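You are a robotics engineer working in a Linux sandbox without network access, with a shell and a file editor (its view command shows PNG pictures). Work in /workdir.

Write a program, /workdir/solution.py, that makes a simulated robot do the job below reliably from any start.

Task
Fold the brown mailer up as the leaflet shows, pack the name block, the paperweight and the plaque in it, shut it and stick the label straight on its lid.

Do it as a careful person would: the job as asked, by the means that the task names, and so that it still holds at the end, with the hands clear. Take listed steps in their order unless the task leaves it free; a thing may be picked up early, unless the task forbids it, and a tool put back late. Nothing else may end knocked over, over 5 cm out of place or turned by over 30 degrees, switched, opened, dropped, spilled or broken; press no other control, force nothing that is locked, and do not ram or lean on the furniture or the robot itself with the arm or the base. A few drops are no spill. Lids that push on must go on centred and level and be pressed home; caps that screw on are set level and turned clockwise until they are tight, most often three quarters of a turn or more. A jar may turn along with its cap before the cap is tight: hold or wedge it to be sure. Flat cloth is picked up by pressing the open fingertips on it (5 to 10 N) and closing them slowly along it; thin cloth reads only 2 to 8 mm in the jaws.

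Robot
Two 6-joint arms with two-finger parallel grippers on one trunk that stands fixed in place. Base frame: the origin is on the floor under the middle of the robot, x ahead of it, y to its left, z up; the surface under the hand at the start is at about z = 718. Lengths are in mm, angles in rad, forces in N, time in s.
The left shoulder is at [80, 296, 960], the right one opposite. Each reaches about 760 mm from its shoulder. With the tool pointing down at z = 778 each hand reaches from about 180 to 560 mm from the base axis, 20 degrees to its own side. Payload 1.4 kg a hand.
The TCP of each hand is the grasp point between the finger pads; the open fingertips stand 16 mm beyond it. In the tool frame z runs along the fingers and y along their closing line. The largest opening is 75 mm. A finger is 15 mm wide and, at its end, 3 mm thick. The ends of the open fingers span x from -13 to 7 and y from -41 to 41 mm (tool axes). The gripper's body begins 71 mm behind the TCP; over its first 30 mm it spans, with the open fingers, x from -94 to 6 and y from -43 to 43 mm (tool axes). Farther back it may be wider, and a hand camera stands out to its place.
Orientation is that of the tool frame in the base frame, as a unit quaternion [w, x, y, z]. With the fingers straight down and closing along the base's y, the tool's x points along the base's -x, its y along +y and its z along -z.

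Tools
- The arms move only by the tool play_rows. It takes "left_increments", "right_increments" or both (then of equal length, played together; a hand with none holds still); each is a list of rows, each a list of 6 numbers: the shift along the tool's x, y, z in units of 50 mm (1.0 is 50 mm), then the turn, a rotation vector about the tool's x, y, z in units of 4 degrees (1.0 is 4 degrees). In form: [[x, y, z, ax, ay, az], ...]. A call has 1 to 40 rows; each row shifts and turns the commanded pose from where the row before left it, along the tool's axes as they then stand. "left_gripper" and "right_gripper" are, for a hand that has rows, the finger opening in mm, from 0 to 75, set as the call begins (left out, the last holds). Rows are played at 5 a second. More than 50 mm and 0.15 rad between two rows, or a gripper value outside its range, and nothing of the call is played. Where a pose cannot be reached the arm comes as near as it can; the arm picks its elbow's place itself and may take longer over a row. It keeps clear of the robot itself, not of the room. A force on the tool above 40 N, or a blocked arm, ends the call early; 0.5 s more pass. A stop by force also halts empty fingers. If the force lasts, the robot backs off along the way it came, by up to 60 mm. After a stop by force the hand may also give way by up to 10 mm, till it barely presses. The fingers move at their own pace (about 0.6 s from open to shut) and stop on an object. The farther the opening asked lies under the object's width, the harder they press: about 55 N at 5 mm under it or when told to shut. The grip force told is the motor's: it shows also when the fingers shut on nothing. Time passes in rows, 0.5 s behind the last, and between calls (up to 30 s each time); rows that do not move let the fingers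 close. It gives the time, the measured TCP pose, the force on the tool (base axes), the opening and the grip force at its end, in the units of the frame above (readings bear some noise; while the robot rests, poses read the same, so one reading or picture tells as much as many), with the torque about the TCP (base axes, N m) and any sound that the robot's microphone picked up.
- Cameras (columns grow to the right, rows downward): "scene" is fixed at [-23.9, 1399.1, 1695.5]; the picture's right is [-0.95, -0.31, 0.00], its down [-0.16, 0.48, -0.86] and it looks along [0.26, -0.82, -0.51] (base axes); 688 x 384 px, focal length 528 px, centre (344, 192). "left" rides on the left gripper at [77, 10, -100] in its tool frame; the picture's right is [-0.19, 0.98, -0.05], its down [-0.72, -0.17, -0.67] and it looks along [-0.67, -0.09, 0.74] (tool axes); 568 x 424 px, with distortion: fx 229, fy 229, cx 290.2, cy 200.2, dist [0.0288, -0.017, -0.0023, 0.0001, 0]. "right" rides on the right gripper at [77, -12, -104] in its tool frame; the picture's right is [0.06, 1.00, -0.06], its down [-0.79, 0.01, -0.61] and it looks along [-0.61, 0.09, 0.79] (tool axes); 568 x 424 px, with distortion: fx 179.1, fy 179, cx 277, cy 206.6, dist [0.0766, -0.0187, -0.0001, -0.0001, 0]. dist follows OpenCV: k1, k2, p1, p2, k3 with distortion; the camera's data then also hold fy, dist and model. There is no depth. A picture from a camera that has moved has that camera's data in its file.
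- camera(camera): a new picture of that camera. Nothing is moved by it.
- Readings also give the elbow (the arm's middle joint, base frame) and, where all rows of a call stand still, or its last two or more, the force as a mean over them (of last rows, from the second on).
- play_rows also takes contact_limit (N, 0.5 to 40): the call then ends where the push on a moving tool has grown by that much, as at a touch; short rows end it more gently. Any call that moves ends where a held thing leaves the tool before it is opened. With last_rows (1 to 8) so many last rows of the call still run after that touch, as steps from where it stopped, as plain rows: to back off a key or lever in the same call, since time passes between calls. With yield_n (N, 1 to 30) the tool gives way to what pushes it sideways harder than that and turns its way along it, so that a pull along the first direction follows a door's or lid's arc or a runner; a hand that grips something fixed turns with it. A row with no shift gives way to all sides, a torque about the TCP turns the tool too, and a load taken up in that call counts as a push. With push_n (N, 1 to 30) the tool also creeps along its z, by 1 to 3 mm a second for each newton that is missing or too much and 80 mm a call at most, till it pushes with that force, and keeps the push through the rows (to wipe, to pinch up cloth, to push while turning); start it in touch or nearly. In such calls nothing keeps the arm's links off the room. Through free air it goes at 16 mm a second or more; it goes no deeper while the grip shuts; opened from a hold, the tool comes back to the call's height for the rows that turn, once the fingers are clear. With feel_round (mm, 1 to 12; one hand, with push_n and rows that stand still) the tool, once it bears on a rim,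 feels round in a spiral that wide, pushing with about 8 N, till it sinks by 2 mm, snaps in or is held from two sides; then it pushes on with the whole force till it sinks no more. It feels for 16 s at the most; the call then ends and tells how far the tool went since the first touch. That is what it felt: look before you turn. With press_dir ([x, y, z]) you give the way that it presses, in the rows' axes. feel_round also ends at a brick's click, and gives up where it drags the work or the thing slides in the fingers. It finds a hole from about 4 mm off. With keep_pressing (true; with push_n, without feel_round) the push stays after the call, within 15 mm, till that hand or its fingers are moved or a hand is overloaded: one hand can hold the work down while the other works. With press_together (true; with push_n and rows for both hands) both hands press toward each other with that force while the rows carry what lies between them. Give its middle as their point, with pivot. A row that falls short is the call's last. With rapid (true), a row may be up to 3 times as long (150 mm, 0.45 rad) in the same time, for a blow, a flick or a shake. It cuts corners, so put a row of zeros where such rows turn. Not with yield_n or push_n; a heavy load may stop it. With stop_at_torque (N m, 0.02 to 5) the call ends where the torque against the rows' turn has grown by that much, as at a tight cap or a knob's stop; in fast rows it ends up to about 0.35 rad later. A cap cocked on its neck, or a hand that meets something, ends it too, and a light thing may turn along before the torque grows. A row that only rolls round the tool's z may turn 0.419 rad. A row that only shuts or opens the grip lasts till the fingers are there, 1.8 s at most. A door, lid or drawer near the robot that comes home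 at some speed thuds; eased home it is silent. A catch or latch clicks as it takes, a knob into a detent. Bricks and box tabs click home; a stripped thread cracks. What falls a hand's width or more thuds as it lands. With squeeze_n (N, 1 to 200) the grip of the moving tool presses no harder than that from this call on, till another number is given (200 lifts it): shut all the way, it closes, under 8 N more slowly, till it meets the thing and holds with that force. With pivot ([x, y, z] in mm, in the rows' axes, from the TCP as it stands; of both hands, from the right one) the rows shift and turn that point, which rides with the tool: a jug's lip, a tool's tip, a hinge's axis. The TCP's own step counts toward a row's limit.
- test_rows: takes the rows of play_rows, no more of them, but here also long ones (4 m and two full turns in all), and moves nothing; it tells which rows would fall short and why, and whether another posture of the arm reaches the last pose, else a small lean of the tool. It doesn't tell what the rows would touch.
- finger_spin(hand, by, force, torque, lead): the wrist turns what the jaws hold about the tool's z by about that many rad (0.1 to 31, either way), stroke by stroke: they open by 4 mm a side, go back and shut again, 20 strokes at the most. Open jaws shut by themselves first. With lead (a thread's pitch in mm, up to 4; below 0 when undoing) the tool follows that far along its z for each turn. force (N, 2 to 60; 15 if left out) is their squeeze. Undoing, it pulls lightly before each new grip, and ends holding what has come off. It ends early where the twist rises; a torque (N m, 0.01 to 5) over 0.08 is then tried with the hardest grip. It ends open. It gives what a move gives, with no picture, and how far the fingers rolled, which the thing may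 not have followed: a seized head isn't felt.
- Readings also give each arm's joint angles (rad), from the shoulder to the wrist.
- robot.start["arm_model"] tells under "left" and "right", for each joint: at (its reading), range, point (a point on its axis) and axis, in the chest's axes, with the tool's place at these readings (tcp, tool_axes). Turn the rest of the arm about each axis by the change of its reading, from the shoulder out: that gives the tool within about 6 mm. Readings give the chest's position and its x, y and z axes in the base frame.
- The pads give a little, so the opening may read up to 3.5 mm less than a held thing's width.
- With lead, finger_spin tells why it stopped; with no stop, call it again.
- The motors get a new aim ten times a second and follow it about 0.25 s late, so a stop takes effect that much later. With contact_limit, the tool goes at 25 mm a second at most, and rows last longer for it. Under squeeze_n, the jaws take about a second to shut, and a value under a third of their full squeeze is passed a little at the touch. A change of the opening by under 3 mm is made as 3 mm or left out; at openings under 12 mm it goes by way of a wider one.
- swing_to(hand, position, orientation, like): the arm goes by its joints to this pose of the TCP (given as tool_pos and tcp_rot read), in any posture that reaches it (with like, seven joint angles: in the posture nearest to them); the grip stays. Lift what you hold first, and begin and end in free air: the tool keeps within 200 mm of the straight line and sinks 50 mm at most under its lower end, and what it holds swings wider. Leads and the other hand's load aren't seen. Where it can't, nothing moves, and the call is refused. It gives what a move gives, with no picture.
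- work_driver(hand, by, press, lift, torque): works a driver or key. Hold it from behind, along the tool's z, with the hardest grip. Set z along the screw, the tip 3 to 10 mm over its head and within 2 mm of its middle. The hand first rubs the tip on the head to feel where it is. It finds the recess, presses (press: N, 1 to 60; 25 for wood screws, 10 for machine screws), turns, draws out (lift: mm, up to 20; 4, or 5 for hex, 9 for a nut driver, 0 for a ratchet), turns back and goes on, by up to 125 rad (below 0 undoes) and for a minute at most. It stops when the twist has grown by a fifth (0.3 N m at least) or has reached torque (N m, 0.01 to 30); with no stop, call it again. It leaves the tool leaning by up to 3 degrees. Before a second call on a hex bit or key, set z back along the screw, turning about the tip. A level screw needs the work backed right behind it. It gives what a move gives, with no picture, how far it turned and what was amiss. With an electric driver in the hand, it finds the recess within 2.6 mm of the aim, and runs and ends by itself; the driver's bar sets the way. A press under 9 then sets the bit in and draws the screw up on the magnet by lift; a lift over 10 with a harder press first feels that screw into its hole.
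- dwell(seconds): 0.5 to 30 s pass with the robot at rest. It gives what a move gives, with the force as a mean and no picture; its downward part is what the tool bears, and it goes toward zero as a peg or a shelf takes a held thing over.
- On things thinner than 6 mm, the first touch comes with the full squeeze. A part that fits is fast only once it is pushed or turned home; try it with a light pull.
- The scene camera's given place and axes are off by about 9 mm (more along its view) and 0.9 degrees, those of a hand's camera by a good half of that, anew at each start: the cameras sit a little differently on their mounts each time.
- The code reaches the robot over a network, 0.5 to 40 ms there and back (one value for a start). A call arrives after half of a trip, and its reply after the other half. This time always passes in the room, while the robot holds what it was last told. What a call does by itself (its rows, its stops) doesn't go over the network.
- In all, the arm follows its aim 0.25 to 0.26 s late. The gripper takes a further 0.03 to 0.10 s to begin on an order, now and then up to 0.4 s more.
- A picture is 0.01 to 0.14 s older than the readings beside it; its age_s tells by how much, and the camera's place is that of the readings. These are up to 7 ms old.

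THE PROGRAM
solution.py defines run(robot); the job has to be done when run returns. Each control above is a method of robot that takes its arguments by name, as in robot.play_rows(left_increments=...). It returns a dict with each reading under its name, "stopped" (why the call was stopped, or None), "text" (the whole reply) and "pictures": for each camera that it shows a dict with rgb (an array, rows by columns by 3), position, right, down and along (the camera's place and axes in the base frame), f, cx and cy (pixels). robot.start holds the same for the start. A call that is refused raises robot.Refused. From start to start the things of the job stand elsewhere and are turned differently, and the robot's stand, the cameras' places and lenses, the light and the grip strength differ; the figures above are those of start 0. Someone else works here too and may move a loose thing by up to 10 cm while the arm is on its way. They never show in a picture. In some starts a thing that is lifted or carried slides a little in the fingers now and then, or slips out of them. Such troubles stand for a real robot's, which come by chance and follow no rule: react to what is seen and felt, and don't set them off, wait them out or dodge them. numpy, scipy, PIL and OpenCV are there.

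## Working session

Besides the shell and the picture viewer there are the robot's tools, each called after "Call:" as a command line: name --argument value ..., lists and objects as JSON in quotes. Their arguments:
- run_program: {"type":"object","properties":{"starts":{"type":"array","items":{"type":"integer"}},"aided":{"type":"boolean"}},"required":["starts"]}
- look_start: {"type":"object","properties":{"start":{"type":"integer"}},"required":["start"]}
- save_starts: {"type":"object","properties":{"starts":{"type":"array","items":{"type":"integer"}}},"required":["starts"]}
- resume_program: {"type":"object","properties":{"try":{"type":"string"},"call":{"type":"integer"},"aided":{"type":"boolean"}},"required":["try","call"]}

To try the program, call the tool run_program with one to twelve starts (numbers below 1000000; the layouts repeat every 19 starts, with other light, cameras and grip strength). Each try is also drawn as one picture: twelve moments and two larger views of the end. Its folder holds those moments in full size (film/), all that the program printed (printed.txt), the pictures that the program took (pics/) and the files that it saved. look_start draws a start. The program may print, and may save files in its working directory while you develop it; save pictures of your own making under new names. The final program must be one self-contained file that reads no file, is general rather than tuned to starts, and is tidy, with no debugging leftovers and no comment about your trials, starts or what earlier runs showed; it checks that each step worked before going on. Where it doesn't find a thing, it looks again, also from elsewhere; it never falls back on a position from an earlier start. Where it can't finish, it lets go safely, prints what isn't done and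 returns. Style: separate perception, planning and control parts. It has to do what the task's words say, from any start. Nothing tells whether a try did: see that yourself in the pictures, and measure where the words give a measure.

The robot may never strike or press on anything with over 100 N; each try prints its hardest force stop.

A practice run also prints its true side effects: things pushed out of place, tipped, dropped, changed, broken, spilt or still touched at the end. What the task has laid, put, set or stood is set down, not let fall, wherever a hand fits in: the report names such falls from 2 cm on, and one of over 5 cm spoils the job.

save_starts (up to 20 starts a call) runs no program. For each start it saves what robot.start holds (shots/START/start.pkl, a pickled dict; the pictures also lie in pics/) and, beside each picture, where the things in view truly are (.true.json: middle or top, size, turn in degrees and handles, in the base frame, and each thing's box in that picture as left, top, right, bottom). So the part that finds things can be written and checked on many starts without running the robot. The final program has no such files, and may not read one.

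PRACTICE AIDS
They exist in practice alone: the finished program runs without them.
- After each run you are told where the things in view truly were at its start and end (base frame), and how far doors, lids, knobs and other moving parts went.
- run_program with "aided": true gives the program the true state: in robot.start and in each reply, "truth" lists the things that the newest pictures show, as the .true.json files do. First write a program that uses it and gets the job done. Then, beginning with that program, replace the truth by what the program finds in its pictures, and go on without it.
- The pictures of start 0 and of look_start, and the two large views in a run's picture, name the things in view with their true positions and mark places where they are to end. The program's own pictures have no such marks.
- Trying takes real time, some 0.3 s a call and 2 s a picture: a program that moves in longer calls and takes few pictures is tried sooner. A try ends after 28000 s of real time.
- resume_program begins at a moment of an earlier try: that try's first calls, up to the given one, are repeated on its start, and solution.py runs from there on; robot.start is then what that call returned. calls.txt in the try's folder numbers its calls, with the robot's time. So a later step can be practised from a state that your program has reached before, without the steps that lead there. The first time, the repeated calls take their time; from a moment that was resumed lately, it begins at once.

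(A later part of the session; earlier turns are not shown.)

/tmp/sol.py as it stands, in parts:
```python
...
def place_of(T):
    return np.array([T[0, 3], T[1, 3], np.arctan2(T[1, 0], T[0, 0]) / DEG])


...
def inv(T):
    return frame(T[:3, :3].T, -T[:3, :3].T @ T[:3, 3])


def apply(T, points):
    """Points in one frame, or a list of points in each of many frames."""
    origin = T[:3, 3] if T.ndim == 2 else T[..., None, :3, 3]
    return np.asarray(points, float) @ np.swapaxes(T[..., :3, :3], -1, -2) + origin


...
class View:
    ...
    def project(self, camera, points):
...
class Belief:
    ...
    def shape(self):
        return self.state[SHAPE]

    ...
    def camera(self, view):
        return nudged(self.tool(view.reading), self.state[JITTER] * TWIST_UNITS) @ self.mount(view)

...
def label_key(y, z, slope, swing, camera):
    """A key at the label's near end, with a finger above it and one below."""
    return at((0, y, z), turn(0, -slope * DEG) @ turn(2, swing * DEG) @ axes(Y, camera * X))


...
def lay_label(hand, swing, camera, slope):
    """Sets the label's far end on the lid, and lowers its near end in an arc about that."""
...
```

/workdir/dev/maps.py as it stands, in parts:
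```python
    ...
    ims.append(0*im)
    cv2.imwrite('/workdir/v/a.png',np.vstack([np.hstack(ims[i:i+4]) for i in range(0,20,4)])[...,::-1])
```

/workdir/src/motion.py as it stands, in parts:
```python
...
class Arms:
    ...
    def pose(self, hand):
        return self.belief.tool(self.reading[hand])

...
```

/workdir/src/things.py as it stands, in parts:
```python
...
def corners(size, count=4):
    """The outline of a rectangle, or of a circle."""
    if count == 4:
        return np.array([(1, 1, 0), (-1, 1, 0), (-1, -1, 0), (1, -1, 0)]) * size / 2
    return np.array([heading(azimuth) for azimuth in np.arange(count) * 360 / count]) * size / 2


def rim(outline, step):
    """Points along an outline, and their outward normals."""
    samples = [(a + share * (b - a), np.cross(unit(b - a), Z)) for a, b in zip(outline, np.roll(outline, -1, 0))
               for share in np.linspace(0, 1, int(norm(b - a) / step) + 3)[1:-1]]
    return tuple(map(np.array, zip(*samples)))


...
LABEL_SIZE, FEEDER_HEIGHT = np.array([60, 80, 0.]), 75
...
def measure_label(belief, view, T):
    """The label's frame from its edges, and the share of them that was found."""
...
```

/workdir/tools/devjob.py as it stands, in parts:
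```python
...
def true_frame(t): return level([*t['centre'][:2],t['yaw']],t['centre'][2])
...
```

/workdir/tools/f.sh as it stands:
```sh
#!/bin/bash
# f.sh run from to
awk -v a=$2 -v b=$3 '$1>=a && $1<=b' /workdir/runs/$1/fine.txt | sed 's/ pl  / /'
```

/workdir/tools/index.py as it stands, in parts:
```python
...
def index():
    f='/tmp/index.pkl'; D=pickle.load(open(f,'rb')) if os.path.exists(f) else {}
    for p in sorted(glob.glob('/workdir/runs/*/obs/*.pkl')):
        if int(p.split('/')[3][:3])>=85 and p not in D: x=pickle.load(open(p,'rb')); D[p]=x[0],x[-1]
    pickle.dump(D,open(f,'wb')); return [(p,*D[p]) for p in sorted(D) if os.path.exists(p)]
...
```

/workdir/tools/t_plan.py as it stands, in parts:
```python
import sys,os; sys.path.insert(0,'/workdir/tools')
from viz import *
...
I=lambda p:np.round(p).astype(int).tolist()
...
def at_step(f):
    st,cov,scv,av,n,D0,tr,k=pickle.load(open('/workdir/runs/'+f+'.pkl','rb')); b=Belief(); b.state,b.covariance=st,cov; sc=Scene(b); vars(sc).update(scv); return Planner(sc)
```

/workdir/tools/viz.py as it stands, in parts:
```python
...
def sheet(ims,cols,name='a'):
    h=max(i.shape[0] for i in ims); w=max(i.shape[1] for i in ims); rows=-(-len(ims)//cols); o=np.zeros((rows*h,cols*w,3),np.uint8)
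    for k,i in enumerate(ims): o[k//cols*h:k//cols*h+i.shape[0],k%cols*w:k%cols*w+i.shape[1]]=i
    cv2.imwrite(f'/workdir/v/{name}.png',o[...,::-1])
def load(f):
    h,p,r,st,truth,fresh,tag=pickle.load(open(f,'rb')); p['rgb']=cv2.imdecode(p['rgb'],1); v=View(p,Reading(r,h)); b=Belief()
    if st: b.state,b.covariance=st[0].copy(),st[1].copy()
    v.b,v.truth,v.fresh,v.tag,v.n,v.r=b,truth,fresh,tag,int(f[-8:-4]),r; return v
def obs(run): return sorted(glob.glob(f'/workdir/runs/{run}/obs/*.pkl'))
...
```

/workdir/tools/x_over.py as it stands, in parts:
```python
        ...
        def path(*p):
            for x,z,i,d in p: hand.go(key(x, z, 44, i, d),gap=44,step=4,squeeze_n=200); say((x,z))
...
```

Call:
run_program --starts '[201,202,203,205,207,208]'

```text
start 201: the program ran to its end; ended at 2426 s after 1060 calls; force stops 1, the hardest at 40 N; side effects: none; picture: runs/136_start201/film.png
truly, at the start (base frame, mm): brown mailer middle [315.0, -92.0, 713.0], turned -105.0 degrees; name block middle [281.0, 161.0, 721.0], turned 94.0 degrees; brown mailer inside top [319.0, -93.0, 715.0], turned -105.0 degrees; paperweight middle [530.0, 44.0, 720.0], turned -143.0 degrees; plaque middle [645.0, 91.0, 720.0], turned -23.0 degrees; label middle [280.0, -502.0, 787.0], turned -77.0 degrees; brown mailer right back ear middle [363.0, -218.0, 713.0], turned to 0.0 degrees (shut 90.0, open 0.0); brown mailer right outer wall middle [284.0, -204.0, 713.0], turned to -0.0 degrees (shut 90.0, open 0.0); brown mailer right wall top middle [276.0, -234.0, 713.0], turned to 0.0 degrees (shut 90.0, open 0.0); brown mailer right inner wall middle [267.0, -263.0, 713.0], turned to 0.0 degrees (shut 90.0, open 0.0); brown mailer right lid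 wing middle [444.0, -229.0, 713.0], turned to 0.0 degrees (shut 90.0, open 0.0); brown mailer right front ear middle [209.0, -175.0, 713.0], turned to -0.0 degrees (shut 90.0, open 0.0); brown mailer back wall middle [393.0, -114.0, 713.0], turned to -0.0 degrees (shut 90.0, open 0.0); brown mailer lid middle [469.0, -135.0, 713.0], turned to -0.0 degrees (shut 90.0, open 0.0); brown mailer front wall middle [237.0, -71.0, 713.0], turned to 0.0 degrees (shut 90.0, open 0.0); brown mailer tuck flap middle [542.0, -155.0, 713.0], turned to -0.0 degrees (shut 90.0, open 0.0)
truly, at the end (base frame, mm): label middle [411.0, -61.0, 768.0], turned -72.0 degrees; label feeder middle [322.0, -492.0, 749.0], turned -77.0 degrees; brown mailer right wall top middle [433.0, -121.0, 768.0], turned to 94.7 degrees (shut 90.0, open 0.0); brown mailer right outer wall middle [434.0, -124.0, 741.0], turned to 89.5 degrees (shut 90.0, open 0.0); brown mailer right lid wing middle [431.0, -113.0, 746.0], turned to 90.8 degrees (shut 90.0, open 0.0); brown mailer right inner wall middle [432.0, -117.0, 741.0], turned to 84.7 degrees (shut 90.0, open 0.0); brown mailer left wall top middle [378.0, 41.0, 768.0], turned to 92.6 degrees (shut 90.0, open 0.0); brown mailer front wall middle [354.0, -57.0, 740.0], turned to 89.3 degrees (shut 90.0, open 0.0); brown mailer tuck flap middle [357.0, -56.0, 740.0], turned to 88.1 degrees (shut 90.0, open 0.0); brown mailer lid middle [406.0, -40.0, 766.0], turned to 91.4 degrees (shut 90.0, open 0.0); brown mailer left outer wall middle [377.0, 44.0, 741.0], turned to 89.5 degrees (shut 90.0, open 0.0); brown mailer left inner wall middle [379.0, 37.0, 741.0], turned to 86.7 degrees (shut 90.0, open 0.0); brown mailer left lid wing middle [381.0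, 33.0, 746.0], turned to 89.8 degrees (shut 90.0, open 0.0)
truly, parts that move: brown mailer right back ear turns from 90 (shut) to 0 (open) degrees: 0 at the start, -27.9 to 147.8 on the way, 89.5 at the end; brown mailer right outer wall turns from 90 (shut) to 0 (open) degrees: -0 at the start, -0 to 90.9 on the way, 89.5 at the end; brown mailer right wall top turns from 90 (shut) to 0 (open) degrees: 0 at the start, 0 to 111 on the way, 94.7 at the end; brown mailer right inner wall turns from 90 (shut) to 0 (open) degrees: 0 at the start, 0 to 108.3 on the way, 84.7 at the end; brown mailer right lid wing turns from 90 (shut) to 0 (open) degrees: 0 at the start, 0 to 153.3 on the way, 90.8 at the end; brown mailer right front ear turns from 90 (shut) to 0 (open) degrees: -0 at the start, -36.6 to 151.2 on the way, 89.5 at the end; brown mailer back wall turns from 90 (shut) to 0 (open) degrees: -0 at the start, -0 to 146.2 on the way, 91.1 at the end; brown mailer lid turns from 90 (shut) to 0 (open) degrees: -0 at the start, -33.7 to 91.4 on the way, 91.4 at the end

start 202: the program ran to its end; ended at 2266 s after 1010 calls; force stops 2, the hardest at 40 N; side effects: none; picture: runs/136_start202/film.png
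truly, at the start (base frame, mm): brown mailer middle [511.0, 172.0, 722.0], turned 162.0 degrees; name block middle [329.0, 469.0, 729.0], turned -57.0 degrees; brown mailer inside top [510.0, 168.0, 723.0], turned 162.0 degrees; paperweight middle [412.0, 360.0, 728.0], turned 90.0 degrees; plaque middle [491.0, 343.0, 728.0], turned 74.0 degrees; label middle [506.0, -257.0, 796.0], turned -57.0 degrees; brown mailer right lid wing middle [370.0, 48.0, 722.0], turned to 0.0 degrees (shut 90.0, open 0.0); brown mailer right back ear middle [384.0, 129.0, 722.0], turned to 0.0 degrees (shut 90.0, open 0.0); brown mailer tuck flap middle [440.0, -53.0, 722.0], turned to -0.0 degrees (shut 90.0, open 0.0); brown mailer right inner wall middle [343.0, 226.0, 722.0], turned to 0.0 degrees (shut 90.0, open 0.0); brown mailer right front ear middle [433.0, 281.0, 722.0], turned to -0.0 degrees (shut 90.0, open 0.0); brown mailer lid middle [463.0, 19.0, 722.0], turned to -0.0 degrees (shut 90.0, open 0.0); brown mailer right wall top middle [372.0, 217.0, 722.0], turned to 0.0 degrees (shut 90.0, open 0.0); brown mailer right outer wall middle [401.0, 208.0, 722.0], turned to -0.0 degrees (shut 90.0, open 0.0); brown mailer back wall middle [487.0, 95.0, 722.0], turned to -0.0 degrees (shut 90.0, open 0.0); brown mailer front wall middle [536.0, 249.0, 722.0], turned to 0.0 degrees (shut 90.0, open 0.0)
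truly, at the end (base frame, mm): label middle [461.0, 62.0, 777.0], turned -70.0 degrees; brown mailer left wall top middle [422.0, 161.0, 777.0], turned to 88.0 degrees (shut 90.0, open 0.0); brown mailer left outer wall middle [420.0, 164.0, 750.0], turned to 89.5 degrees (shut 90.0, open 0.0); brown mailer left lid wing middle [425.0, 154.0, 755.0], turned to 88.9 degrees (shut 90.0, open 0.0); brown mailer left inner wall middle [423.0, 157.0, 750.0], turned to 91.2 degrees (shut 90.0, open 0.0); label feeder middle [542.0, -234.0, 758.0], turned -57.0 degrees; brown mailer lid middle [451.0, 81.0, 775.0], turned to 91.5 degrees (shut 90.0, open 0.0); brown mailer front wall middle [400.0, 63.0, 749.0], turned to 89.4 degrees (shut 90.0, open 0.0); brown mailer tuck flap middle [403.0, 64.0, 748.0], turned to 88.0 degrees (shut 90.0, open 0.0); brown mailer back wall middle [500.0, 99.0, 750.0], turned to 91.1 degrees (shut 90.0, open 0.0)
truly, parts that move: brown mailer right lid wing turns from 90 (shut) to 0 (open) degrees: 0 at the start, -0.5 to 172 on the way, 102.4 at the end; brown mailer right back ear turns from 90 (shut) to 0 (open) degrees: 0 at the start, -20.4 to 148.3 on the way, 89.5 at the end; brown mailer tuck flap turns from 90 (shut) to 0 (open) degrees: -0 at the start, -1.4 to 116.6 on the way, 88 at the end; brown mailer right inner wall turns from 90 (shut) to 0 (open) degrees: 0 at the start, -0.1 to 110.8 on the way, 89.6 at the end; brown mailer right front ear turns from 90 (shut) to 0 (open) degrees: -0 at the start, -27.9 to 150.5 on the way, 89.5 at the end; brown mailer lid turns from 90 (shut) to 0 (open) degrees: -0 at the start, -34.3 to 91.5 on the way, 91.5 at the end; brown mailer right wall top turns from 90 (shut) to 0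 (open) degrees: 0 at the start, 0 to 105.9 on the way, 89.7 at the end; brown mailer right outer wall turns from 90 (shut) to 0 (open) degrees: -0 at the start, -0 to 90.5 on the way, 89.5 at the end

start 203: the program ran to its end; ended at 2798 s after 1188 calls; force stops 0; side effects: none; picture: runs/136_start203/film.png
truly, at the start (base frame, mm): brown mailer middle [316.0, 127.0, 730.0], turned -135.0 degrees; name block middle [207.0, 340.0, 738.0], turned 72.0 degrees; brown mailer inside top [319.0, 124.0, 732.0], turned -135.0 degrees; paperweight middle [376.0, 382.0, 737.0], turned -75.0 degrees; plaque middle [269.0, 448.0, 737.0], turned 128.0 degrees; label middle [390.0, -197.0, 804.0], turned -90.0 degrees; brown mailer right back ear middle [295.0, -5.0, 730.0], turned to 0.0 degrees (shut 90.0, open 0.0); brown mailer right outer wall middle [234.0, 46.0, 730.0], turned to -0.0 degrees (shut 90.0, open 0.0); brown mailer right wall top middle [212.0, 24.0, 730.0], turned to -0.0 degrees (shut 90.0, open 0.0); brown mailer right inner wall middle [190.0, 3.0, 730.0], turned to -0.0 degrees (shut 90.0, open 0.0); brown mailer back wall middle [373.0, 70.0, 730.0], turned to -0.0 degrees (shut 90.0, open 0.0); brown mailer right lid wing middle [361.0, -55.0, 730.0], turned to 0.0 degrees (shut 90.0, open 0.0); brown mailer right front ear middle [183.0, 108.0, 730.0], turned to -0.0 degrees (shut 90.0, open 0.0); brown mailer lid middle [429.0, 13.0, 730.0], turned to -0.0 degrees (shut 90.0, open 0.0); brown mailer front wall middle [259.0, 185.0, 730.0], turned to 0.0 degrees (shut 90.0, open 0.0); brown mailer left front ear middle [337.0, 260.0, 730.0], turned to -0.0 degrees (shut 90.0, open 0.0)
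truly, at the end (base frame, mm): brown mailer inside top [351.0, 58.0, 732.0], turned -92.0 degrees; label middle [341.0, 37.0, 785.0], turned -93.0 degrees; brown mailer left wall top middle [350.0, 143.0, 785.0], turned to 91.1 degrees (shut 90.0, open 0.0); brown mailer left outer wall middle [350.0, 147.0, 758.0], turned to 89.5 degrees (shut 90.0, open 0.0); label feeder middle [433.0, -197.0, 766.0], turned -90.0 degrees; brown mailer left lid wing middle [350.0, 134.0, 763.0], turned to 93.3 degrees (shut 90.0, open 0.0); brown mailer left inner wall middle [350.0, 140.0, 758.0], turned to 88.2 degrees (shut 90.0, open 0.0); brown mailer lid middle [347.0, 58.0, 783.0], turned to 91.4 degrees (shut 90.0, open 0.0); brown mailer front wall middle [293.0, 60.0, 758.0], turned to 89.3 degrees (shut 90.0, open 0.0); brown mailer tuck flap middle [296.0, 60.0, 757.0], turned to 88.1 degrees (shut 90.0, open 0.0); brown mailer right wall top middle [344.0, -27.0, 785.0], turned to 94.3 degrees (shut 90.0, open 0.0); brown mailer back wall middle [400.0, 56.0, 758.0], turned to 91.1 degrees (shut 90.0, open 0.0); brown mailer right outer wall middle [343.0, -30.0, 758.0], turned to 89.5 degrees (shut 90.0, open 0.0); brown mailer right inner wall middle [344.0, -23.0, 758.0], turned to 85.0 degrees (shut 90.0, open 0.0); brown mailer right lid wing middle [345.0, -17.0, 763.0], turned to 94.3 degrees (shut 90.0, open 0.0)
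truly, parts that move: brown mailer right back ear turns from 90 (shut) to 0 (open) degrees: 0 at the start, -62.7 to 149.5 on the way, 89.5 at the end; brown mailer right outer wall turns from 90 (shut) to 0 (open) degrees: -0 at the start, -0 to 91.4 on the way, 89.5 at the end; brown mailer right wall top turns from 90 (shut) to 0 (open) degrees: -0 at the start, -0.2 to 111.3 on the way, 94.3 at the end; brown mailer right inner wall turns from 90 (shut) to 0 (open) degrees: -0 at the start, -0 to 110.7 on the way, 85 at the end; brown mailer back wall turns from 90 (shut) to 0 (open) degrees: -0 at the start, -0 to 155.9 on the way, 91.1 at the end; brown mailer right lid wing turns from 90 (shut) to 0 (open) degrees: 0 at the start, -0.3 to 168.7 on the way, 94.3 at the end; brown mailer right front ear turns from 90 (shut) to 0 (open) degrees: -0 at the start, -10.6 to 148.3 on the way, 89.5 at the end; brown mailer lid turns from 90 (shut) to 0 (open) degrees: -0 at the start, -64.2 to 91.4 on the way, 91.4 at the end

start 205: the program ran to its end; ended at 2405 s after 1093 calls; force stops 2, the hardest at 40 N; side effects: none; picture: runs/136_start205/film.png
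truly, at the start (base frame, mm): brown mailer middle [473.0, -41.0, 729.0], turned 144.0 degrees; name block middle [279.0, 285.0, 736.0], turned 45.0 degrees; brown mailer inside top [470.0, -45.0, 730.0], turned 144.0 degrees; paperweight middle [367.0, 245.0, 735.0], turned 34.0 degrees; plaque middle [454.0, 275.0, 735.0], turned 29.0 degrees; label middle [497.0, -376.0, 803.0], turned -52.0 degrees; label feeder middle [531.0, -350.0, 765.0], turned -52.0 degrees; brown mailer right inner wall middle [330.0, 64.0, 729.0], turned to 0.0 degrees (shut 90.0, open 0.0); brown mailer right front ear middle [433.0, 87.0, 729.0], turned to -0.0 degrees (shut 90.0, open 0.0); brown mailer right wall top middle [354.0, 46.0, 729.0], turned to 0.0 degrees (shut 90.0, open 0.0); brown mailer right outer wall middle [379.0, 27.0, 729.0], turned to -0.0 degrees (shut 90.0, open 0.0); brown mailer tuck flap middle [333.0, -232.0, 729.0], turned to -0.0 degrees (shut 90.0, open 0.0); brown mailer left lid wing middle [455.0, -229.0, 729.0], turned to 0.0 degrees (shut 90.0, open 0.0); brown mailer right back ear middle [338.0, -41.0, 729.0], turned to 0.0 degrees (shut 90.0, open 0.0); brown mailer front wall middle [521.0, 24.0, 729.0], turned to 0.0 degrees (shut 90.0, open 0.0); brown mailer lid middle [377.0, -171.0, 729.0], turned to -0.0 degrees (shut 90.0, open 0.0)
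truly, at the end (base frame, mm): brown mailer middle [429.0, 17.0, 729.0], turned -70.0 degrees; label middle [436.0, -3.0, 783.0], turned -71.0 degrees; label feeder middle [531.0, -350.0, 765.0], turned -52.0 degrees; brown mailer left wall top middle [401.0, 98.0, 784.0], turned to 85.3 degrees (shut 90.0, open 0.0); brown mailer left outer wall middle [400.0, 101.0, 757.0], turned to 89.5 degrees (shut 90.0, open 0.0); brown mailer left inner wall middle [402.0, 94.0, 758.0], turned to 93.9 degrees (shut 90.0, open 0.0); brown mailer left lid wing middle [404.0, 90.0, 762.0], turned to 89.9 degrees (shut 90.0, open 0.0); brown mailer right wall top middle [458.0, -63.0, 784.0], turned to 92.2 degrees (shut 90.0, open 0.0); brown mailer right outer wall middle [459.0, -66.0, 757.0], turned to 89.5 degrees (shut 90.0, open 0.0); brown mailer right inner wall middle [457.0, -59.0, 757.0], turned to 87.2 degrees (shut 90.0, open 0.0); brown mailer right lid wing middle [454.0, -51.0, 762.0], turned to 102.2 degrees (shut 90.0, open 0.0); brown mailer lid middle [430.0, 18.0, 782.0], turned to 91.5 degrees (shut 90.0, open 0.0)
truly, parts that move: brown mailer right inner wall turns from 90 (shut) to 0 (open) degrees: 0 at the start, 0 to 112.4 on the way, 87.2 at the end; brown mailer right front ear turns from 90 (shut) to 0 (open) degrees: -0 at the start, -23.6 to 148.4 on the way, 89.5 at the end; brown mailer right wall top turns from 90 (shut) to 0 (open) degrees: 0 at the start, 0 to 108.5 on the way, 92.2 at the end; brown mailer right outer wall turns from 90 (shut) to 0 (open) degrees: -0 at the start, -0 to 90.5 on the way, 89.5 at the end; brown mailer tuck flap turns from 90 (shut) to 0 (open) degrees: -0 at the start, -1.4 to 116.6 on the way, 88 at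 the end; brown mailer left lid wing turns from 90 (shut) to 0 (open) degrees: 0 at the start, 0 to 152.3 on the way, 89.9 at the end; brown mailer right back ear turns from 90 (shut) to 0 (open) degrees: 0 at the start, -32.2 to 148.7 on the way, 89.5 at the end; brown mailer front wall turns from 90 (shut) to 0 (open) degrees: 0 at the start, 0 to 144.7 on the way, 89.4 at the end

start 207: the program ran to its end; ended at 2124 s after 917 calls; force stops 2, the hardest at 42 N; side effects: none; picture: runs/136_start207/film.png
truly, at the start (base frame, mm): brown mailer middle [451.0, -50.0, 729.0], turned -25.0 degrees; name block middle [403.0, 373.0, 737.0], turned -93.0 degrees; brown mailer inside top [453.0, -46.0, 731.0], turned -25.0 degrees; paperweight middle [505.0, 316.0, 736.0], turned 33.0 degrees; plaque middle [351.0, 282.0, 736.0], turned 152.0 degrees; label middle [560.0, -261.0, 803.0], turned -78.0 degrees; brown mailer left lid wing middle [430.0, 137.0, 729.0], turned to 0.0 degrees (shut 90.0, open 0.0); brown mailer left back ear middle [386.0, 68.0, 729.0], turned to 0.0 degrees (shut 90.0, open 0.0); brown mailer tuck flap middle [550.0, 165.0, 729.0], turned to -0.0 degrees (shut 90.0, open 0.0); brown mailer lid middle [518.0, 96.0, 729.0], turned to -0.0 degrees (shut 90.0, open 0.0); brown mailer left inner wall middle [290.0, 24.0, 729.0], turned to 0.0 degrees (shut 90.0, open 0.0); brown mailer left wall top middle [318.0, 11.0, 729.0], turned to 0.0 degrees (shut 90.0, open 0.0); brown mailer left outer wall middle [346.0, -1.0, 729.0], turned to -0.0 degrees (shut 90.0, open 0.0); brown mailer back wall middle [485.0, 24.0, 729.0], turned to -0.0 degrees (shut 90.0, open 0.0); label feeder middle [602.0, -251.0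, 765.0], turned -78.0 degrees; brown mailer right lid wing middle [607.0, 56.0, 729.0], turned to 0.0 degrees (shut 90.0, open 0.0)
truly, at the end (base frame, mm): label middle [415.0, -43.0, 784.0], turned -72.0 degrees; brown mailer right wall top middle [432.0, -104.0, 784.0], turned to 93.0 degrees (shut 90.0, open 0.0); brown mailer left wall top middle [378.0, 57.0, 785.0], turned to 89.6 degrees (shut 90.0, open 0.0); brown mailer right outer wall middle [433.0, -107.0, 757.0], turned to 89.5 degrees (shut 90.0, open 0.0); brown mailer right inner wall middle [431.0, -101.0, 757.0], turned to 87.2 degrees (shut 90.0, open 0.0); brown mailer right lid wing middle [429.0, -92.0, 763.0], turned to 102.5 degrees (shut 90.0, open 0.0); brown mailer left outer wall middle [377.0, 60.0, 757.0], turned to 89.5 degrees (shut 90.0, open 0.0); brown mailer left inner wall middle [379.0, 54.0, 758.0], turned to 89.7 degrees (shut 90.0, open 0.0); brown mailer left lid wing middle [381.0, 49.0, 762.0], turned to 92.9 degrees (shut 90.0, open 0.0); brown mailer front wall middle [354.0, -41.0, 757.0], turned to 89.4 degrees (shut 90.0, open 0.0); brown mailer tuck flap middle [357.0, -40.0, 756.0], turned to 88.0 degrees (shut 90.0, open 0.0); brown mailer lid middle [405.0, -23.0, 782.0], turned to 91.5 degrees (shut 90.0, open 0.0); label feeder middle [602.0, -251.0, 765.0], turned -78.0 degrees
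truly, parts that move: brown mailer left lid wing turns from 90 (shut) to 0 (open) degrees: 0 at the start, -0.3 to 156.4 on the way, 92.9 at the end; brown mailer left back ear turns from 90 (shut) to 0 (open) degrees: 0 at the start, -27.9 to 144.6 on the way, 89.5 at the end; brown mailer tuck flap turns from 90 (shut) to 0 (open) degrees: -0 at the start, -1.2 to 116.6 on the way, 88 at the end; brown mailer lid turns from 90 (shut) to 0 (open) degrees: -0 at the start, -43.5 to 91.5 on the way, 91.5 at the end; brown mailer left inner wall turns from 90 (shut) to 0 (open) degrees: 0 at the start, 0 to 106.9 on the way, 89.7 at the end; brown mailer left wall top turns from 90 (shut) to 0 (open) degrees: 0 at the start, 0 to 100.7 on the way, 89.6 at the end; brown mailer left outer wall turns from 90 (shut) to 0 (open) degrees: -0 at the start, -0 to 90.5 on the way, 89.5 at the end; brown mailer back wall turns from 90 (shut) to 0 (open) degrees: -0 at the start, -0 to 146.8 on the way, 91.1 at the end

start 208: the program ran to its end; ended at 2480 s after 1109 calls; force stops 3, the hardest at 40 N; side effects: none; picture: runs/136_start208/film.png
truly, at the start (base frame, mm): brown mailer middle [326.0, -6.0, 712.0], turned -51.0 degrees; name block middle [236.0, 461.0, 720.0], turned 154.0 degrees; brown mailer inside top [329.0, -3.0, 714.0], turned -51.0 degrees; paperweight middle [545.0, 282.0, 719.0], turned 81.0 degrees; plaque middle [437.0, 247.0, 719.0], turned -67.0 degrees; label middle [526.0, -283.0, 786.0], turned -121.0 degrees; brown mailer front wall middle [263.0, -56.0, 712.0], turned to 0.0 degrees (shut 90.0, open 0.0); brown mailer left front ear middle [196.0, 29.0, 712.0], turned to -0.0 degrees (shut 90.0, open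 0.0); brown mailer left outer wall middle [254.0, 85.0, 712.0], turned to -0.0 degrees (shut 90.0, open 0.0); brown mailer left wall top middle [235.0, 109.0, 712.0], turned to 0.0 degrees (shut 90.0, open 0.0); brown mailer back wall middle [390.0, 45.0, 712.0], turned to -0.0 degrees (shut 90.0, open 0.0); brown mailer right front ear middle [331.0, -140.0, 712.0], turned to -0.0 degrees (shut 90.0, open 0.0); brown mailer right outer wall middle [398.0, -96.0, 712.0], turned to -0.0 degrees (shut 90.0, open 0.0); brown mailer left back ear middle [321.0, 129.0, 712.0], turned to 0.0 degrees (shut 90.0, open 0.0); brown mailer left inner wall middle [216.0, 133.0, 712.0], turned to 0.0 degrees (shut 90.0, open 0.0); brown mailer left lid wing middle [392.0, 171.0, 712.0], turned to 0.0 degrees (shut 90.0, open 0.0)
truly, at the end (base frame, mm): brown mailer inside top [390.0, -82.0, 714.0], turned -82.0 degrees; label middle [388.0, -105.0, 767.0], turned -82.0 degrees; brown mailer right wall top middle [398.0, -166.0, 767.0], turned to 93.9 degrees (shut 90.0, open 0.0); brown mailer right outer wall middle [399.0, -170.0, 740.0], turned to 89.5 degrees (shut 90.0, open 0.0); brown mailer right lid wing middle [397.0, -157.0, 745.0], turned to 93.4 degrees (shut 90.0, open 0.0); brown mailer right inner wall middle [398.0, -163.0, 740.0], turned to 86.1 degrees (shut 90.0, open 0.0); brown mailer front wall middle [333.0, -90.0, 740.0], turned to 89.2 degrees (shut 90.0, open 0.0); brown mailer lid middle [386.0, -82.0, 765.0], turned to 91.3 degrees (shut 90.0, open 0.0); brown mailer tuck flap middle [336.0, -89.0, 739.0], turned to 88.2 degrees (shut 90.0, open 0.0); label feeder middle [563.0, -305.0, 748.0], turned -121.0 degrees; brown mailer back wall middle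 [438.0, -74.0, 740.0], turned to 91.2 degrees (shut 90.0, open 0.0); brown mailer left wall top middle [374.0, 2.0, 768.0], turned to 87.1 degrees (shut 90.0, open 0.0)
truly, parts that move: brown mailer front wall turns from 90 (shut) to 0 (open) degrees: 0 at the start, 0 to 146.3 on the way, 89.2 at the end; brown mailer left front ear turns from 90 (shut) to 0 (open) degrees: -0 at the start, -27.9 to 154 on the way, 89.5 at the end; brown mailer left outer wall turns from 90 (shut) to 0 (open) degrees: -0 at the start, -0 to 90.5 on the way, 89.5 at the end; brown mailer left wall top turns from 90 (shut) to 0 (open) degrees: 0 at the start, 0 to 107.2 on the way, 87.1 at the end; brown mailer back wall turns from 90 (shut) to 0 (open) degrees: -0 at the start, -0 to 150.3 on the way, 91.2 at the end; brown mailer right front ear turns from 90 (shut) to 0 (open) degrees: -0 at the start, -27.9 to 150.9 on the way, 89.5 at the end; brown mailer right outer wall turns from 90 (shut) to 0 (open) degrees: -0 at the start, -0 to 90.5 on the way, 89.5 at the end; brown mailer left back ear turns from 90 (shut) to 0 (open) degrees: 0 at the start, -43.2 to 147.7 on the way, 89.5 at the end
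```

```bash
cd /workdir; for r in runs/136_*; do echo "$r: $(cat $r/printed.txt | head -3)"; done; ls runs/136_start201/film; ls runs/136_start201/pics | wc -l; ls runs/136_start201/pics | tail -3; tail -3 runs/136_start201/calls.txt | cut -c1-200
```

```text
runs/136_start201: 
runs/136_start202: 
runs/136_start203: 
runs/136_start205: 
runs/136_start207: 
runs/136_start208: 
00_0s.png
01_59s.png
02_99s.png
03_201s.png
04_386s.png
05_540s.png
06_876s.png
07_1142s.png
08_1410s.png
09_1746s.png
10_2043s.png
11_2426s.png
406
982_right.png
988_left.json
988_left.png
1058 2420.2 s swing_to
1059 2420.9 s swing_to
1060 2426.2 s play_rows
```

View /workdir/runs/136_start203/film.png

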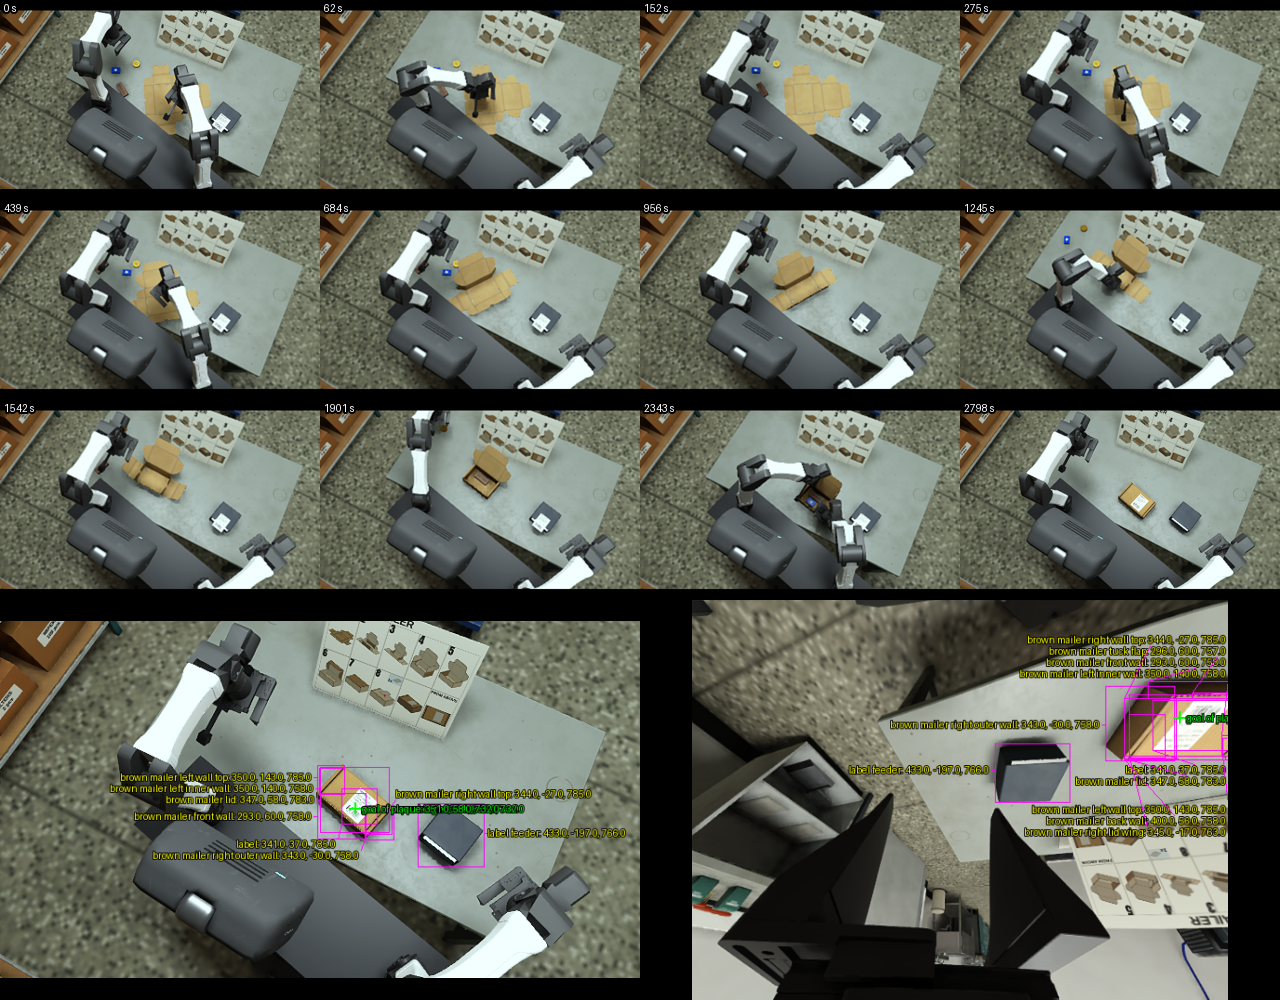

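```bash
cd /workdir && cat > tools/ends.py <<'E'
"""for each try of a run: the picture that shows the packed things best, and a late picture of the label"""
import sys,glob,cv2,numpy as np
rows=[]
for r in sorted(glob.glob(f'/workdir/runs/{sys.argv[1]}_start*')):
    F=sorted(glob.glob(r+'/pics/*_[lr]*.png'),key=lambda f:int(f.split('/')[-1].split('_')[0]))
    def blob(m):
        n,l,s,c=cv2.connectedComponentsWithStats(m.astype(np.uint8)); 
        if n<2: return 0,(284,212)
        k=1+s[1:,4].argmax(); return s[k,4],c[k]
    def crop(im,c,w=260,h=200):
        x=int(np.clip(c[0]-w/2,0,im.shape[1]-w)); y=int(np.clip(c[1]-h/2,0,im.shape[0]-h)); return im[y:y+h,x:x+w]
    best=[]
    for f in F[-62:-30]:
        im=cv2.imread(f)[::-1,::-1]; b,g,rr=im.astype(float).transpose(2,0,1); m=(b>rr*1.6+15)&(b>g*1.2); m[:190]=0
        gold=(rr>b*2.6+25)&(g>b*1.9+15); a,c=blob(m); yy,xx=np.mgrid[:424,:568]; gold&=np.hypot(xx-c[0],yy-c[1])<90; best.append((min(a,blob(gold)[0]+a/20),f,c))
    a,f,c=max(best,key=lambda t:t[0]); A=crop(cv2.imread(f)[::-1,::-1],c).copy(); cv2.putText(A,r.split('start')[-1],(3,18),0,.6,(0,0,255),2)
    B=crop(cv2.imread(F[-4])[::-1,::-1],(284,300)); rows.append(np.vstack([A,B]))
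while len(rows)%6: rows.append(rows[0]*0)
cv2.imwrite('/workdir/v/a.png',np.vstack([np.hstack(rows[i:i+6]) for i in range(0,len(rows),6)]))
E
python tools/ends.py 136; ls v | head -40 | tr '\n' ' '
```

```text
a.png 
```

View /workdir/v/a.png

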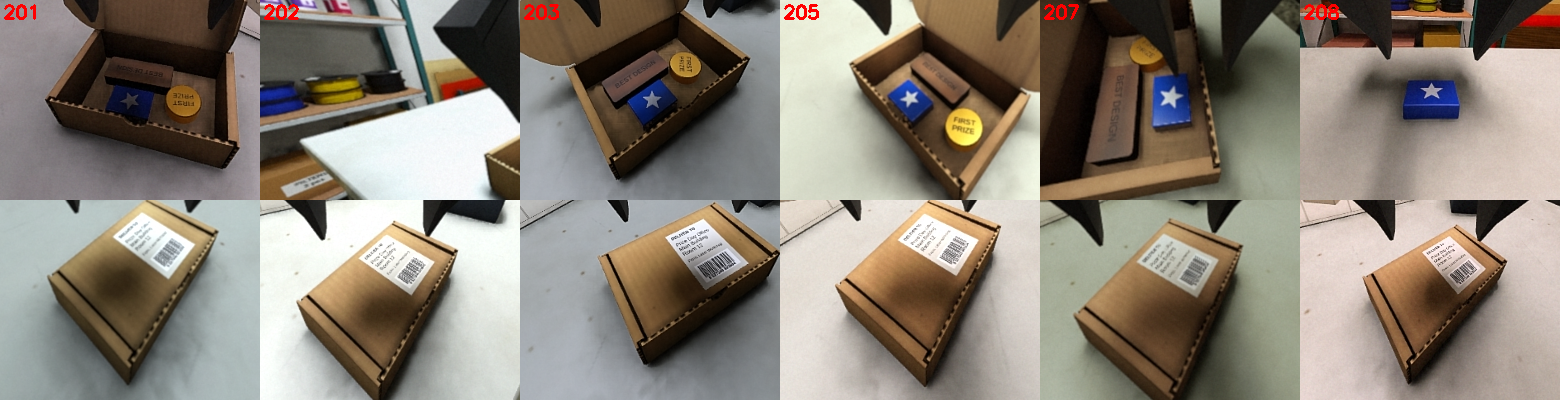

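```bash
cd /workdir && python - <<'E'
s=open('tools/ends.py').read()
s=s.replace("F[-62:-30]","F[-52:-22]").replace("best.append((min(a,blob(gold)[0]+a/20),f,c))","near=np.hypot(xx-c[0],yy-c[1])<60; best.append((min(a,blob(gold)[0]+a/20)*((rr>b*1.25)[near].mean()>.55),f,c))")
open('tools/ends.py','w').write(s)
E
python tools/ends.py 136; for r in runs/1{27,28,29,31,33,34}_*; do l=$(tail -1 $r/log.txt | grep DONE | grep -oE "lab\[[^]]*\]"); [ -n "$l" ] && echo "${r#runs/} L$((${r##*start}%19)) $l $(grep -E '^label [0-9]+ [lr]' $r/log.txt | tail -1 | sed -E 's/.*\+ //')"; done
```

```text
127_start58 L1 lab[20,-3,55,0,3] r+1 lay_label[0, -1, 42] r4.2
127_start63 L6 lab[21,1,54,0,3] r+1 lay_label[0, -1, 42] r4.2
127_start64 L7 lab[25,3,55,-2,3] r+1 lay_label[0, -1, 42] r4.2
127_start67 L10 lab[22,-2,54,-2,3] r+1 lay_label[20, -1, 42] r6.2
127_start68 L11 lab[23,0,55,0,3] r+1 lay_label[20, -1, 42] r6.2
128_start76 L0 lab[22,3,55,-1,3] r+1 lay_label[0, 1, 42] r4.2
128_start79 L3 lab[20,2,54,0,3] r+1 lay_label[0, -1, 42] r4.2
128_start81 L5 lab[20,1,55,-1,3] r+1 lay_label[0, -1, 42] r4.2
128_start84 L8 lab[19,2,54,0,3] r+1 lay_label[0, -1, 42] r4.2
129_start69 L12 lab[21,0,54,0,3] r+1 lay_label[0, -1, 42] r4.2
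129_start71 L14 lab[21,2,54,-1,3] r+1 lay_label[0, -1, 42] r4.2
129_start72 L15 lab[21,2,54,0,3] r+1 lay_label[0, -1, 42] r4.2
129_start74 L17 lab[21,-1,55,-1,3] r+1 lay_label[0, -1, 42] r4.2
129_start75 L18 lab[20,-1,55,-1,3] r+1 lay_label[0, 1, 42] r4.2
131_start104 L9 lab[21,-9,54,0,3] r+1 lay_label[20, -1, 42] r6.2
131_start116 L2 lab[21,-3,54,0,3] r+1 lay_label[0, -1, 52] r5.2
131_start89 L13 lab[22,0,55,-1,3] r+1 lay_label[0, 1, 42] r4.2
133_start128 L14 lab[18,1,54,0,3] r+1 lay_label[0, -1, 42] r4.2
134_start142 L9 lab[23,-1,54,-1,3] r+1 lay_label[20, -1, 42] r6.2
134_start77 L1 lab[20,-3,54,0,3] r+1 lay_label[0, -1, 42] r4.2
134_start82 L6 lab[19,-2,54,-1,3] r+1 lay_label[0, -1, 42] r4.2
134_start85 L9 lab[23,0,55,-1,3] r+1 lay_label[20, -1, 42] r6.2
134_start86 L10 lab[21,-7,54,-1,3] r+1 lay_label[20, -1, 42] r6.2
```

View /workdir/v/a.png

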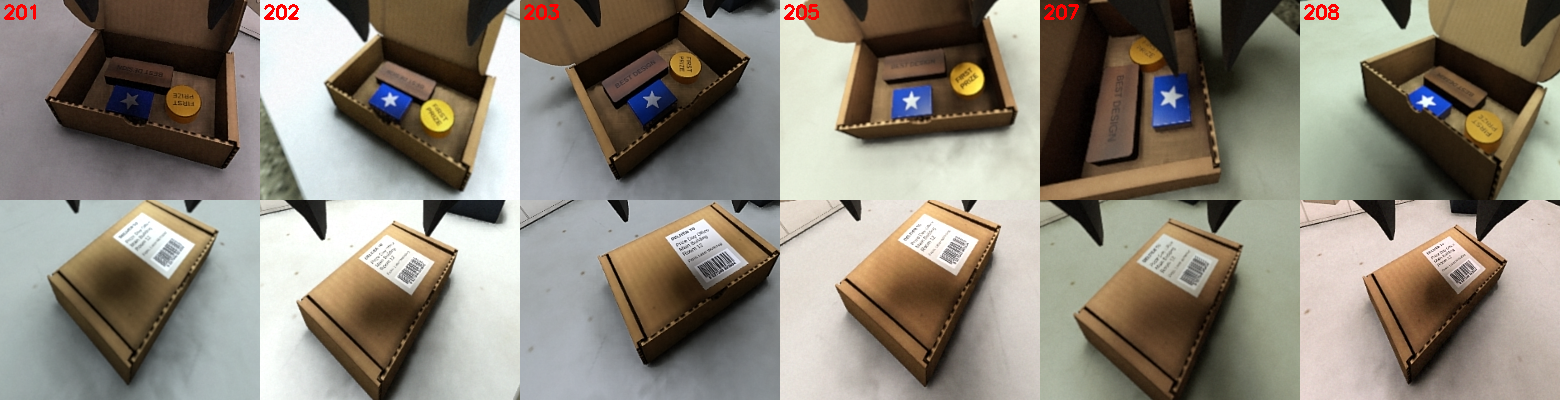

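```bash
cd /workdir && export OMP_NUM_THREADS=1; for r in 131_start104 134_start86 134_start85; do sed -n '/STEP 21/,/STEP 22/p' runs/$r/log.txt | cut -c1-120; done; a=$(grep "STEP 21" runs/131_start104/log.txt | sed 's/.*@ //'); tools/f.sh 131_start104 $a $((a+22)); ls runs/131_start104/obs | awk -F. -v a=$a '$1>a && $1<a+24' | tr '\n' ' '
```

```text
STEP 21 stick the label on @ 1000
label 1000 l+1 press_label[] r0 + r+1 lay_label[20, -1, 42] r6.2
label 1003 [4,-9,-1,0]
glance 1012 r err[1,0,0,1] t+6
glance 1016 l err[1,0,0,1] t+6
label 1027 [3,-12,-1,-1]
= 1038 t2609 [389,-80,-81] err[1,0,1,1] t+10
STEP 22 press the label down @ 1038
STEP 21 stick the label on @ 1042
label 1042 l+1 press_label[] r0 + r+1 lay_label[20, -1, 42] r6.2
label 1044 [4,3,-7,3]
glance 1052 r err[1,1,0,-1] t-6
glance 1056 l err[1,1,0,-1] t-6
label 1067 [2,-8,-1,0]
= 1080 t2466 [428,7,-70] err[1,1,0,-1] t-7
STEP 22 press the label down @ 1080
STEP 21 stick the label on @ 1030
label 1030 l+1 press_label[] r0 + r+1 lay_label[20, -1, 42] r6.2
label 1032 [4,-1,-1,4]
glance 1041 r err[0,0,1,0] t-7 lw+6
glance 1045 l err[1,0,1,0] t-7 lw+6
label 1056 [3,-3,-2,0]
= 1069 t2543 [392,-81,-81] err[0,1,0,0] lw+6
STEP 22 press the label down @ 1069
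1001 l[-448,-36,289] d[0,-2,-1] F[-1,2,2] g75
1002 r[372,-337,132] d[1,-1,0] F[-1,1,2] g75
1004 r[373,-338,131] d[1,-2,-1] F[-1,0,0] g22
1005 r[348,-399,108] d[0,0,1] F[-2,2,1] g22
1007 r[358,-362,79] d[-1,0,-1] F[1,-2,-1] g22
1008 r[359,-362,80] d[0,1,0] F[-2,1,0] g0
1009 r[343,-386,156] d[-1,-1,0] F[0,0,-2] g0
1010 r[152,6,124] d[132,15,0] F[-1,-3,1] g0
1011 r[21,-9,124] d[0,0,0] F[0,1,2] g0
1013 r[21,-28,61] d[0,0,0] F[0,-1,3] g0
1014 l[-448,-37,289] d[-1,-2,-1] F[0,2,2] g0
1015 l[23,21,85] d[2,-1,0] F[-4,-3,1] g0
1017 l[22,21,55] d[2,-3,0] F[-3,-1,11] g0
1018 l[22,21,56] d[2,-3,-1] F[-3,-2,9] g0
1019 r[22,-23,65] d[1,0,-2] F[-1,1,-3] g12
1020 r[21,-62,84] d[0,-1,-1] F[1,1,-4] g12
1021 r[21,-62,84] d[0,-1,-1] F[1,1,-3] g12
1022 r[31,-83,138] d[-1,-2,-1] F[-1,2,-2] g12
1003.pkl 1006.pkl 1012.pkl 1016.pkl 
```

```bash
cd /workdir && export OMP_NUM_THREADS=1; cat > /tmp/t3.py <<'E'
import sys; sys.path.insert(0,'/workdir/tools')
from t_plan import *
import re
ims=[]
for run in sorted(d.split('/')[-1] for p in ('127','128','129','131','133','134') for d in glob.glob(f'/workdir/runs/{p}_*')):
    L=open(f'/workdir/runs/{run}/log.txt').read()
    if 'STEP 22' not in L: continue
    L=L[L.index('STEP 21'):]; n=int(re.search(r'glance (\d+) r',L)[1]); sw,cam,sl=eval(re.search(r'lay_label(\[.*?\])',L)[1]); a=re.search(r'@ (\d+)',L)[1]
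    D=pickle.load(open(f'/workdir/runs/{run}/at{a}.pkl','rb'))[5]
    F=obs(run); i=[int(f[-8:-4]) for f in F].index(n); v0,v=load(F[i-1]),load(F[i])
    P=at_step(f'{run}/at{a}'); T0=D['G']@true_frame(v0.truth['label']); T,share=measure_label(v0.b,v0,T0)
    tool=v.b.tool(v.reading); c=apply(D['G'],np.array(v.truth['label']['centre'],float)); loc=apply(label_key(-27,0,0,sw,cam).pose@inv(tool),c)
    print(run,sw,cam,'seen-true',I(np.r_[place_of(inv(T0)@T),T[2,3]-T0[2,3]]),round(share,2),'in hand',I(loc),re.findall(r'lab\[.*?\]',L)[-1])
    if run in('131_start104','134_start86','134_start85','131_start89'):
        im=v.rgb.astype(np.uint8).copy(); pts,_=rim(corners(LABEL_SIZE),4)
        for p in v.project(v.b.camera(v),apply(tool@inv(label_key(-27,0,0,sw,cam).pose),pts)).astype(int): im[p[1]:p[1]+2,p[0]:p[0]+2]=(255,0,0)
        ims+=[v0.rgb.astype(np.uint8)[::-1,::-1][120:380,130:440],im[::-1,::-1][120:380,130:440]]
sheet(ims[::2]+ims[1::2],4)
E
python /tmp/t3.py
```

```text
127_start58 0 -1 seen-true [0, -4, 0, 2] 0.95 in hand [-1, 0, -1] lab[20,-3,55,0,3]
127_start63 0 -1 seen-true [-2, -2, -1, 2] 1.0 in hand [-1, 2, -2] lab[21,1,54,0,3]
127_start64 0 -1 seen-true [-1, -1, 0, 2] 0.95 in hand [1, 2, -2] lab[25,3,55,-2,3]
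127_start67 20 -1 seen-true [0, 1, 0, 3] 0.84 in hand [1, 0, -2] lab[22,-2,54,-2,3]
127_start68 20 -1 seen-true [2, 4, 0, 3] 0.93 in hand [2, 0, -1] lab[23,0,55,0,3]
128_start76 0 1 seen-true [-2, -4, 1, 1] 0.89 in hand [1, 3, -1] lab[22,3,55,-1,3]
128_start79 0 -1 seen-true [1, -5, 0, 2] 0.95 in hand [-3, 2, -3] lab[20,2,54,0,3]
128_start81 0 -1 seen-true [0, -5, -1, 1] 0.95 in hand [-1, 3, -1] lab[20,1,55,-1,3]
128_start84 0 -1 seen-true [1, -3, -1, 2] 0.96 in hand [-2, 2, -3] lab[19,2,54,0,3]
129_start69 0 -1 seen-true [-1, -6, -1, 2] 0.95 in hand [-1, 2, -2] lab[21,0,54,0,3]
129_start71 0 -1 seen-true [-1, -5, 0, 3] 0.95 in hand [1, 5, -1] lab[21,2,54,-1,3]
129_start72 0 -1 seen-true [2, 0, 0, 1] 0.95 in hand [-1, 3, -2] lab[21,2,54,0,3]
129_start74 0 -1 seen-true [1, -3, 0, 1] 0.97 in hand [-3, 0, -3] lab[21,-1,55,-1,3]
129_start75 0 1 seen-true [-3, -3, 1, 1] 0.91 in hand [1, 1, -2] lab[20,-1,55,-1,3]
131_start104 20 -1 seen-true [0, 3, 0, 1] 0.96 in hand [0, -8, -2] lab[21,-9,54,0,3]
131_start116 0 -1 seen-true [0, 0, 0, 2] 1.0 in hand [2, -3, -2] lab[21,-3,54,0,3]
131_start89 0 1 seen-true [-1, 0, 0, 0] 0.92 in hand [1, 2, 0] lab[22,0,55,-1,3]
133_start128 0 -1 seen-true [-1, -5, 0, 2] 0.92 in hand [-1, 2, -1] lab[18,1,54,0,3]
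134_start142 20 -1 seen-true [0, 1, 0, 3] 0.96 in hand [4, 1, 0] lab[23,-1,54,-1,3]
134_start77 0 -1 seen-true [0, -5, -1, 3] 1.0 in hand [-1, -1, -1] lab[20,-3,54,0,3]
134_start82 0 -1 seen-true [1, -2, -1, 3] 1.0 in hand [-1, -4, -3] lab[19,-2,54,-1,3]
134_start85 20 -1 seen-true [-1, 1, 0, 4] 0.96 in hand [2, 1, -1] lab[23,0,55,-1,3]
134_start86 20 -1 seen-true [-1, 1, 0, 1] 0.96 in hand [-1, -6, -2] lab[21,-7,54,-1,3]
```

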